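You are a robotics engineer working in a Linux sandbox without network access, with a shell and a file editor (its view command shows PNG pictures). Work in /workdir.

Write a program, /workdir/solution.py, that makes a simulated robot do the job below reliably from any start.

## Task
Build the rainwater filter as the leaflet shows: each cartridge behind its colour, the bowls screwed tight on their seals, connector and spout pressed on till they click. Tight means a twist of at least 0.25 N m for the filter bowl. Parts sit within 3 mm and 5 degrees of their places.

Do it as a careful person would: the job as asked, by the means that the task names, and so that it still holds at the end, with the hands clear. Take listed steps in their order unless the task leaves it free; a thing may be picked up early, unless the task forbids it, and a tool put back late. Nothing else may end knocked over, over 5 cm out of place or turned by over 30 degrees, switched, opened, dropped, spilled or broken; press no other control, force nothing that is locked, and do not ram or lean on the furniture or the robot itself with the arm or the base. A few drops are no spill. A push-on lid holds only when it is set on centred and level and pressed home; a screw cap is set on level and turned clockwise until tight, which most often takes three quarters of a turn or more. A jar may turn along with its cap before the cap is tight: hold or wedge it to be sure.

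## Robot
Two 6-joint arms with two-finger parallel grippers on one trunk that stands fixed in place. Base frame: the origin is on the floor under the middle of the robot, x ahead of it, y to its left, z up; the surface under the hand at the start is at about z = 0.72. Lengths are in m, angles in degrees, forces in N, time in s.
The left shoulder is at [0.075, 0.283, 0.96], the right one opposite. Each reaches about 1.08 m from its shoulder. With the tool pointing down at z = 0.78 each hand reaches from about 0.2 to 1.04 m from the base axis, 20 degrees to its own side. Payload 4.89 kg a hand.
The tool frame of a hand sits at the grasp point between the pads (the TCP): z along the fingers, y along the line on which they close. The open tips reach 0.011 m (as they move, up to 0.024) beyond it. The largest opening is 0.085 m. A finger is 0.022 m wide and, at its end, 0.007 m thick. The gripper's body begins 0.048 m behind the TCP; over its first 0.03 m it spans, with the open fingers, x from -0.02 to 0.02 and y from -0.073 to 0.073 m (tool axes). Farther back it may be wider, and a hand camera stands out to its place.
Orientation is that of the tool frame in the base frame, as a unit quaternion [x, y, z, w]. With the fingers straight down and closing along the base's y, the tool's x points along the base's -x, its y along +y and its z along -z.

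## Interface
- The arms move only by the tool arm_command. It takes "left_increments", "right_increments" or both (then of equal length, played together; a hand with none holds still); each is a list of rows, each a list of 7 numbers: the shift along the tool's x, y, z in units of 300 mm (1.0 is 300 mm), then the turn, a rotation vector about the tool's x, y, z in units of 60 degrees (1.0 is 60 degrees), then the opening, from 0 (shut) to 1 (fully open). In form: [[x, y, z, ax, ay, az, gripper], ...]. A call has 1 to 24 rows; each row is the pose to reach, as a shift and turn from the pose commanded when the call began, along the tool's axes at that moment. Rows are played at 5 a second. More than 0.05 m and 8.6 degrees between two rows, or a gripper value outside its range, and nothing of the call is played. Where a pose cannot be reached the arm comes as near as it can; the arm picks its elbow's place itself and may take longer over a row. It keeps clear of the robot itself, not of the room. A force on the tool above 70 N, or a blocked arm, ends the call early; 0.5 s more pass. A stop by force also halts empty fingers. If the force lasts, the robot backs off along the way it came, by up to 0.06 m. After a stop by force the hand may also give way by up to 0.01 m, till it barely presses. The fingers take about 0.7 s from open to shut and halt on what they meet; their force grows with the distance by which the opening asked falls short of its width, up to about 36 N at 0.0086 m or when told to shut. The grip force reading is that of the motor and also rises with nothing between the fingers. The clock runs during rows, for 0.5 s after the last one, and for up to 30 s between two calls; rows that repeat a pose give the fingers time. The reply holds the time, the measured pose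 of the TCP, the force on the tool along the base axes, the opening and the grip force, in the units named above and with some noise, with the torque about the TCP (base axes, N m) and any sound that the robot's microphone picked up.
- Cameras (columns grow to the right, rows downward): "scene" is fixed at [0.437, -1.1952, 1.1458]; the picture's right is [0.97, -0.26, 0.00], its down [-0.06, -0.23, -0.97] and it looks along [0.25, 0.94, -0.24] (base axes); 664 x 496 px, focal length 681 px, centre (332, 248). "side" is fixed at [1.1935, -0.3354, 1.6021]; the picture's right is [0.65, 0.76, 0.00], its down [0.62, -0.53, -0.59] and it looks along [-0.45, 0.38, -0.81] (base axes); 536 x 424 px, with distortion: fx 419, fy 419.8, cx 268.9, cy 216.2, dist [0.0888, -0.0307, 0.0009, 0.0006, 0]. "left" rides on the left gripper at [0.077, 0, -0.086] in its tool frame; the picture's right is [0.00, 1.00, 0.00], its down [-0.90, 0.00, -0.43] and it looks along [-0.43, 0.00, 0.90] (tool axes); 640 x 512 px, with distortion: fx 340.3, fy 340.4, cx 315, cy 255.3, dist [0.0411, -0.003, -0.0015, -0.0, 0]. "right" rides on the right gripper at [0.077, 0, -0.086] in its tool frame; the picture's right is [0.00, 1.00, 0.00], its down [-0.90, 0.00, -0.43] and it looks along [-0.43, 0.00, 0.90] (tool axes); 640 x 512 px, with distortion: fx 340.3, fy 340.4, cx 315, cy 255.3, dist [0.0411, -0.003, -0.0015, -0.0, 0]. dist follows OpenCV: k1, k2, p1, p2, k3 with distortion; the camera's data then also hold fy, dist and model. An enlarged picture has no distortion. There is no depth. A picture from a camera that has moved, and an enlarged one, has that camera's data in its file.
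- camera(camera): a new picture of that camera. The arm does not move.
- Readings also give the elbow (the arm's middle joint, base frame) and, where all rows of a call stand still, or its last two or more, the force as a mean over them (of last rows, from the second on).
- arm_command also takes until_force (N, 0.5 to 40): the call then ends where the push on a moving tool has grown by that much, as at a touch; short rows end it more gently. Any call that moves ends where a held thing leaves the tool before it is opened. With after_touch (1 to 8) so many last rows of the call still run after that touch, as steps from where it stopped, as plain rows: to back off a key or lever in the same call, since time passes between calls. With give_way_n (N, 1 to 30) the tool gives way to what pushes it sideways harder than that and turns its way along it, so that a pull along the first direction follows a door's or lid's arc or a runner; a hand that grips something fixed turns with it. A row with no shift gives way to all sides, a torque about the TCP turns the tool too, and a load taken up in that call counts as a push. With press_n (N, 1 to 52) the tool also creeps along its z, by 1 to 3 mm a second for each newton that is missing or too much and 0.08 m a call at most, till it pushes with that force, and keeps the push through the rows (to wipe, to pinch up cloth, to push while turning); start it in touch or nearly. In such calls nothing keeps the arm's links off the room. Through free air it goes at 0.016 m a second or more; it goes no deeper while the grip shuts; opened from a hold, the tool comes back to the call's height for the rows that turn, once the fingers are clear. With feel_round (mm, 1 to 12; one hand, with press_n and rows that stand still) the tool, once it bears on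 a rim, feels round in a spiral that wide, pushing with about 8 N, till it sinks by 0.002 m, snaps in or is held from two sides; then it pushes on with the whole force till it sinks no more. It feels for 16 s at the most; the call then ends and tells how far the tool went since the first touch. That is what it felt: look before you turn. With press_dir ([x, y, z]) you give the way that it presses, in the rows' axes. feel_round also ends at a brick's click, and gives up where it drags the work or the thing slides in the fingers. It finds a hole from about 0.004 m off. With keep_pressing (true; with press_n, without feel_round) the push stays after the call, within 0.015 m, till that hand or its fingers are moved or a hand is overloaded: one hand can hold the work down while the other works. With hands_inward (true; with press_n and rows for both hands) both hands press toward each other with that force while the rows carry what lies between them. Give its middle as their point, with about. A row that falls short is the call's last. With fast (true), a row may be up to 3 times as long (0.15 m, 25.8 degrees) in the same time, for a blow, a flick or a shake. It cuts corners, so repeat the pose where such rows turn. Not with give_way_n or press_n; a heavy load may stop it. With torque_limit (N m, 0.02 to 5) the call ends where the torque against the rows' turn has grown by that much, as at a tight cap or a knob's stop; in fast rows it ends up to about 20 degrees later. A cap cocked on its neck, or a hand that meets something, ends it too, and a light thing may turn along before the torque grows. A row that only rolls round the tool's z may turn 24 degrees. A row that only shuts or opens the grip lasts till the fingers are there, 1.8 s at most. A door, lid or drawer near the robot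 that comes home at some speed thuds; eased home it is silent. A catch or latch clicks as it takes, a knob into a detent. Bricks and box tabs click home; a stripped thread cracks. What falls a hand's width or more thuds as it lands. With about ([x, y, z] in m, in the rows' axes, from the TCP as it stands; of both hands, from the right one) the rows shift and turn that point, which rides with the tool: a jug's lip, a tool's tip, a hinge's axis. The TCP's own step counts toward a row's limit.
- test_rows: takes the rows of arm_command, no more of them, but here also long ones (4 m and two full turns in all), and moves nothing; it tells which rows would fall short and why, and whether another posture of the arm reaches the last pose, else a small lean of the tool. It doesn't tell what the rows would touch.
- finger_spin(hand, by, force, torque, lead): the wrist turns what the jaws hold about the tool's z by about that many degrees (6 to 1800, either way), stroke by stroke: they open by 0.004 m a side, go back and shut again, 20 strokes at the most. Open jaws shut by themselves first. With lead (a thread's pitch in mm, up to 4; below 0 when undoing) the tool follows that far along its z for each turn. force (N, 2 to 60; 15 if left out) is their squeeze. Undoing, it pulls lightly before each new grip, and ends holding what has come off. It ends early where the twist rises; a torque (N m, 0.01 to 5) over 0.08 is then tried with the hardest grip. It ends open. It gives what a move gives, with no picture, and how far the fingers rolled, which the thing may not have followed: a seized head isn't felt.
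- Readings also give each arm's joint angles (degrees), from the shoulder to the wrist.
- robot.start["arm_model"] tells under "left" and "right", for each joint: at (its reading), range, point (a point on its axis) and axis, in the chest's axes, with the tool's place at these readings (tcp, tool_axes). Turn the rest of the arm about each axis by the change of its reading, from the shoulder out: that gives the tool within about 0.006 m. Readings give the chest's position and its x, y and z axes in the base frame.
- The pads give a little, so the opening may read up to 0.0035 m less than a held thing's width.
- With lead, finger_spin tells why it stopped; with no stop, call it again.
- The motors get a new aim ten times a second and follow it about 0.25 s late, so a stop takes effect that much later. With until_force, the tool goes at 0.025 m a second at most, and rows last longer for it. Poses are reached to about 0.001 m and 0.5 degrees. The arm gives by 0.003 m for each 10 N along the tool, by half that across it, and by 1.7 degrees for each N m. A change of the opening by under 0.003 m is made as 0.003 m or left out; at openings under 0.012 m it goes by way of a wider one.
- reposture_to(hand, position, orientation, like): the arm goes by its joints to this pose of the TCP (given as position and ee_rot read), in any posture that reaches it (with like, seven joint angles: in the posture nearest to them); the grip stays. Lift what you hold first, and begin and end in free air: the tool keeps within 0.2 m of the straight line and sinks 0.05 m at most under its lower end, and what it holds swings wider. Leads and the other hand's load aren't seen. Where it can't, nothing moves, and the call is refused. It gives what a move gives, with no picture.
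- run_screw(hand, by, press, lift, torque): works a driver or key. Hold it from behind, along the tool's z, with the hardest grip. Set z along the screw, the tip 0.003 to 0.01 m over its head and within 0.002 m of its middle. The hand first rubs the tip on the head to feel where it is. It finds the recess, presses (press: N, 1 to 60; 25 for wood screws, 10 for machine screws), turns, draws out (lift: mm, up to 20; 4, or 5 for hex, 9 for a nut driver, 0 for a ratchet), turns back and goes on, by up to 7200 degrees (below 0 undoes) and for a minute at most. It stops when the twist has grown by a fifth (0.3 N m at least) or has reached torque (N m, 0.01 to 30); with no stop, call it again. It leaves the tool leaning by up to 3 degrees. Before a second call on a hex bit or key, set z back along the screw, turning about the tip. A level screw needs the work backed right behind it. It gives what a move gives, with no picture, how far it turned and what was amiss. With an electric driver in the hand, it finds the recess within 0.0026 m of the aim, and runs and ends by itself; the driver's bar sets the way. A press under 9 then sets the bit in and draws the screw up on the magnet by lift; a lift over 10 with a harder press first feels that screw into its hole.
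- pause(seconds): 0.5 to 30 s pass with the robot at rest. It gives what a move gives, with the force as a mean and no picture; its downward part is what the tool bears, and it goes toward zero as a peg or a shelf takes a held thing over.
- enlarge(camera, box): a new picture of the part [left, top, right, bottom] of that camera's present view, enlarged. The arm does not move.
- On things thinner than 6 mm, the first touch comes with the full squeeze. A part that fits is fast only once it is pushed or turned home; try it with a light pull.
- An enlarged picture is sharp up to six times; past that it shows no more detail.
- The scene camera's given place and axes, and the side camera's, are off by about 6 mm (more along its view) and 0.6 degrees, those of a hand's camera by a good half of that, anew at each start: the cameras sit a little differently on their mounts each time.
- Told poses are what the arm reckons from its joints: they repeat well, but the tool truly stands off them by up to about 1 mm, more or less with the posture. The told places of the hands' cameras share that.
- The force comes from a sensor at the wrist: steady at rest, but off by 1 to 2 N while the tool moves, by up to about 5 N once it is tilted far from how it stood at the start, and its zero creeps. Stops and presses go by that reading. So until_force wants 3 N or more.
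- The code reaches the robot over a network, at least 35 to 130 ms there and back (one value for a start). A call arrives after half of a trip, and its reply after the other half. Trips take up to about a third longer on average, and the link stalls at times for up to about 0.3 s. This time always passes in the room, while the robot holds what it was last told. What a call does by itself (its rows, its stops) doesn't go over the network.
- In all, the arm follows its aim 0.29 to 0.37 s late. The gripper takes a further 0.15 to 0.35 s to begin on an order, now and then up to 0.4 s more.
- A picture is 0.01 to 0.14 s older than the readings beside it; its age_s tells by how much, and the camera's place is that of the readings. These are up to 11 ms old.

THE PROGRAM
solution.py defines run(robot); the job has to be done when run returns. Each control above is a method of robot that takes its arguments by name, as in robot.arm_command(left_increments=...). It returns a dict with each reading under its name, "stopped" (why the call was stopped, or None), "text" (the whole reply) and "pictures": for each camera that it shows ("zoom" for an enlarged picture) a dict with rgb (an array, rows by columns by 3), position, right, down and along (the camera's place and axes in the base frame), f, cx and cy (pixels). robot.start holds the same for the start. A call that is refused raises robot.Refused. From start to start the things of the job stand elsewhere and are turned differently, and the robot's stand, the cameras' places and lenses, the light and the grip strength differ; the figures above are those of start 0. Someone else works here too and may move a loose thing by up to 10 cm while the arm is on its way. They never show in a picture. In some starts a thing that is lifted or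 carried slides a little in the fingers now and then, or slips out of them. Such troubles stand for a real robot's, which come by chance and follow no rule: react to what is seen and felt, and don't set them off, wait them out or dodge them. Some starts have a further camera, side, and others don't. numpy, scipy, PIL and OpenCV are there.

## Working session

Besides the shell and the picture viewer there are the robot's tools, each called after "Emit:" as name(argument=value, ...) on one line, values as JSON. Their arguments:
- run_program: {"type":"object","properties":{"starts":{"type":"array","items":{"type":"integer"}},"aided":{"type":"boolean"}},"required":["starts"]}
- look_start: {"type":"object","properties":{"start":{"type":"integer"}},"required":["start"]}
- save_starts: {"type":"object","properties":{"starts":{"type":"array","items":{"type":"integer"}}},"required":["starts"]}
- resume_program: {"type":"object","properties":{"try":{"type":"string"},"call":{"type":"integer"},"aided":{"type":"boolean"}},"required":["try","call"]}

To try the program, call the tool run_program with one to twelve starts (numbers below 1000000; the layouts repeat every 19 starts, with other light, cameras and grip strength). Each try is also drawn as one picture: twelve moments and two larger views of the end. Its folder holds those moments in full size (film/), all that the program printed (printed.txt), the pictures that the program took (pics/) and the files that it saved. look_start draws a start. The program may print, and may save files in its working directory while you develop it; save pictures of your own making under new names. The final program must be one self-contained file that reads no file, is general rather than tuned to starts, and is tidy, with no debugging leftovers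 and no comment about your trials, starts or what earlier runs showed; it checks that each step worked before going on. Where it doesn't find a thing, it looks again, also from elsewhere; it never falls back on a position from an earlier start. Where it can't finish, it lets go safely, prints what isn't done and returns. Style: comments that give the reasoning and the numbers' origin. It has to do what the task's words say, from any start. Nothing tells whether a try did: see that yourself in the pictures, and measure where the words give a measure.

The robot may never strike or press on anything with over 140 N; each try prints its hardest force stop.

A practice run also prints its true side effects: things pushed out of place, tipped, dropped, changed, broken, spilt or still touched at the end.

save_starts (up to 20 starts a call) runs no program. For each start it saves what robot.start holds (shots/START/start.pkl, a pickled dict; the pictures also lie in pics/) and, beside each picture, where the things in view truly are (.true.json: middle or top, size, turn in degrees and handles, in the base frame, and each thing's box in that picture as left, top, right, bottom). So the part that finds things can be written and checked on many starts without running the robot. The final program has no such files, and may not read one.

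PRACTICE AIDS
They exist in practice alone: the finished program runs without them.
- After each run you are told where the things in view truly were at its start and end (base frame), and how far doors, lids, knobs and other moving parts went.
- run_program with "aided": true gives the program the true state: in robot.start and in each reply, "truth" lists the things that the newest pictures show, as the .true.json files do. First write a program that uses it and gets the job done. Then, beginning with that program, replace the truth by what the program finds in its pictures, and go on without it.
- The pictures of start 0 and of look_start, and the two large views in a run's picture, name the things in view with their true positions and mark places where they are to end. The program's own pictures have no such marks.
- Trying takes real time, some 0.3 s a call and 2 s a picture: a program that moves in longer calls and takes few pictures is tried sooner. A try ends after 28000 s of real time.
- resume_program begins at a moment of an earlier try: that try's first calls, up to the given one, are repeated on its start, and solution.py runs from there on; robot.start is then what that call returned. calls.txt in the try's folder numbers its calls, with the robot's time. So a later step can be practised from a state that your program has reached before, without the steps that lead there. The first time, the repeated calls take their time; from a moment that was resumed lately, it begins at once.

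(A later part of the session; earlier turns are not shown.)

```bash
cd /workdir; ls; ls src runs; cat src/a_head.py; cat src/b_arm.py
```

```text
last.sh
m1.py
m2.py
mont.py
pics
runs
shots
solution.py
src
start0
summ.py
summ.txt
summ2.py
t1.py
v
runs:
002_start13
003_start13
005_start5
006_start5
007_start5
008_start5
009_start5
010_start5

src:
__pycache__
a_head.py
b_arm.py
exp_lib.py
tools.py
"""Builds the rainwater filter in the leaflet's order: seals, cartridges, bowls, hose connector, spout.

Lengths are in m, angles in degrees, forces in N. A pose is a 4 x 4 matrix in the robot's base frame.
A part's own frame has its origin in the middle of its underside and z along its axis; the spout's
arch points along its x, and so does the filter base from its inlet to its outlet.
"""
import itertools

import cv2
import numpy as np
from scipy.optimize import least_squares
from scipy.spatial.transform import Rotation

MM = 0.001
EX, EY, EZ = np.eye(3)
HANDS = ("left", "right")


class Trouble(Exception):
    """A step went wrong in a way that looking again and a new attempt may mend."""


# ---------------------------------------------------------------------------------------------
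# Poses
# ---------------------------------------------------------------------------------------------

def pose(position=(0, 0, 0), rotation=np.eye(3)):
    """One pose, or a stack of them if position or rotation is a stack."""
    position, rotation = np.asarray(position, float), np.asarray(rotation, float)
    T = np.zeros(np.broadcast_shapes(position.shape[:-1], rotation.shape[:-2]) + (4, 4))
    T[..., :3, :3], T[..., :3, 3], T[..., 3, 3] = rotation, position, 1
    return T


def spin(axis, degrees):
    vectors = np.asarray(degrees, float)[..., None] * axis
    matrices = Rotation.from_rotvec(vectors.reshape(-1, 3), degrees=True).as_matrix()
    return matrices.reshape(vectors.shape + (3,))


def turn(axis, degrees):
    return pose(rotation=spin(axis, degrees))


def nudge(six):
    """The pose for a shift (m) and a rotation vector (rad)."""
    return pose(six[:3], cv2.Rodrigues(np.array(six[3:], float))[0])


def inverse(T):
    back = np.swapaxes(T[..., :3, :3], -1, -2)
    return pose(-(back @ T[..., :3, 3:])[..., 0], back)


def carry(T, points):
    return points @ np.swapaxes(T[..., :3, :3], -1, -2) + T[..., None, :3, 3]


def shifted(T, vector):
    return pose(T[..., :3, 3] + vector, T[..., :3, :3])


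def unit(v):
    return v / np.maximum(np.linalg.norm(v, axis=-1, keepdims=True), 1e-12)


def heading(v):
    return np.degrees(np.arctan2(v[..., 1], v[..., 0]))


def wrap(degrees):
    return (degrees + 180) % 360 - 180


def tilt_of(T):
    return np.degrees(np.arccos(np.clip(T[..., 2, 2], -1, 1)))


def gap(A, B):
    """Distance and angle between two poses."""
    cosine = (np.einsum("...ij,...ij", A[..., :3, :3], B[..., :3, :3]) - 1) / 2
    return np.linalg.norm(A[..., :3, 3] - B[..., :3, 3], axis=-1), np.degrees(np.arccos(np.clip(cosine, -1, 1)))


def blend(A, B, shares):
    """Poses on the straight way from A to B."""
    step = inverse(A) @ B
    vector = Rotation.from_matrix(step[:3, :3]).as_rotvec()
    shares = np.asarray(shares, float)[:, None]
    return A @ pose(shares * step[:3, 3], Rotation.from_rotvec(shares * vector).as_matrix())


def pointing(azimuth, lean):
    """Tool axes with the fingers leaning from straight down toward the azimuth, the camera trailing."""
    return spin(EZ, azimuth) @ spin(EY, -np.asarray(lean, float)) @ np.diag([-1.0, 1.0, -1.0])


def circle(count):
    angles = (np.arange(count) + 0.5) * 2 * np.pi / count
    return np.stack([np.cos(angles), np.sin(angles), np.zeros(count)], axis=1)


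def grid(*axes):
    return np.array(list(itertools.product(*axes)), float)


# ---------------------------------------------------------------------------------------------
# An arm's reach
# ---------------------------------------------------------------------------------------------

class Linkage:
    """Closed-form kinematics of one arm, elbow up, with its measures taken from robot.start["arm_model"].

    Its six angles are: the heading of the arm's plane, the upper arm from the vertical, the elbow's
    bend, the pitch of the last but one axis, the tool's lean out of the plane, and the tool's roll.
    """

    # The joints' ranges less a margin. A straight elbow cannot yield, and with the tool square to the
    # arm's plane the wrist spins wildly, so both are kept well away.
    LOW = np.array([-160, -60, 14, -60, -66, -171])
    HIGH = np.array([160, 105, 150, 110, 66, 171])

    def __init__(self, model, chest):
        points = np.array(model["point"]) + chest
        across = np.array(model["axis"][1])
        in_plane = lambda v: np.linalg.norm(v - (v @ across) * across)
        self.foot = points[0]
        self.upper, self.fore = in_plane(points[3] - points[1]), in_plane(points[4] - points[3])
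        self.offset = (points[5] - self.foot) @ across
        self.upper_offset = (points[1] - self.foot) @ across
        tcp, tool_z, fifth = np.array(model["tcp"]) + chest, np.array(model["tool_axes"][2]), unit(np.array(model["axis"][5]))
        self.wrist, self.tool = abs((tcp - points[5]) @ fifth), (tcp - points[5]) @ tool_z

    @staticmethod
    def _plane(angle):
        zero = np.zeros_like(angle)
        return np.stack([np.cos(angle), np.sin(angle), zero], -1), np.stack([-np.sin(angle), np.cos(angle), zero], -1)

    def angles(self, T):
        """Angles for tool poses; out of reach the elbow's bend comes out as 0."""
        x, z = T[..., :3, 0], T[..., :3, 2]
        centre = T[..., :3, 3] - self.tool * z - self.foot
        distance = np.hypot(centre[..., 0], centre[..., 1])
        plane = np.radians(heading(centre)) - np.arcsin(np.clip(self.offset / distance, -1, 1))
        out, across = self._plane(plane)
        fifth = unit(np.cross(z, across))
        joint = centre - self.wrist * fifth
        ahead, up = (joint * out).sum(-1), joint[..., 2]
        cosine = (ahead ** 2 + up ** 2 - self.upper ** 2 - self.fore ** 2) / (2 * self.upper * self.fore)
        bend = np.arccos(np.clip(cosine, -1, 1))
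        shoulder = np.arctan2(ahead, up) - np.arctan2(self.fore * np.sin(bend), self.upper + self.fore * np.cos(bend))
        pitch = np.arctan2(fifth[..., 2], (fifth * out).sum(-1))
        lean = np.arcsin(np.clip((z * across).sum(-1), -1, 1))
        roll = np.arctan2((np.cross(-fifth, x) * z).sum(-1), (-fifth * x).sum(-1))
        return np.degrees(np.stack([plane, shoulder, bend, pitch, lean, roll], -1))

    def joints(self, q):
        """Shoulder, elbow, the wrist's three joints and the tool pose for angles."""
        plane, shoulder, bend, pitch = (np.radians(q[..., i])[..., None] for i in range(4))
        out, across = self._plane(plane[..., 0])
        elbow = self.foot + self.upper * (np.sin(shoulder) * out + np.cos(shoulder) * EZ)
        first = elbow + self.fore * (np.sin(shoulder + bend) * out + np.cos(shoulder + bend) * EZ)
        second = first + self.offset * across
        centre = second + self.wrist * (np.cos(pitch) * out + np.sin(pitch) * EZ)
        axes = spin(EZ, q[..., 0]) @ spin(EY, -q[..., 3]) @ spin(EX, q[..., 4]) @ pointing(0, 0) @ spin(EZ, q[..., 5])
        places = np.stack([np.broadcast_to(self.foot, elbow.shape), elbow, first, second, centre], -2)
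        return places, pose(centre + self.tool * axes[..., 2], axes)

    def slack(self, T):
        """Degrees left to the nearest limit; negative for a pose out of reach."""
        q = self.angles(T)
        return np.minimum(q - self.LOW, self.HIGH - q).min(-1)
```

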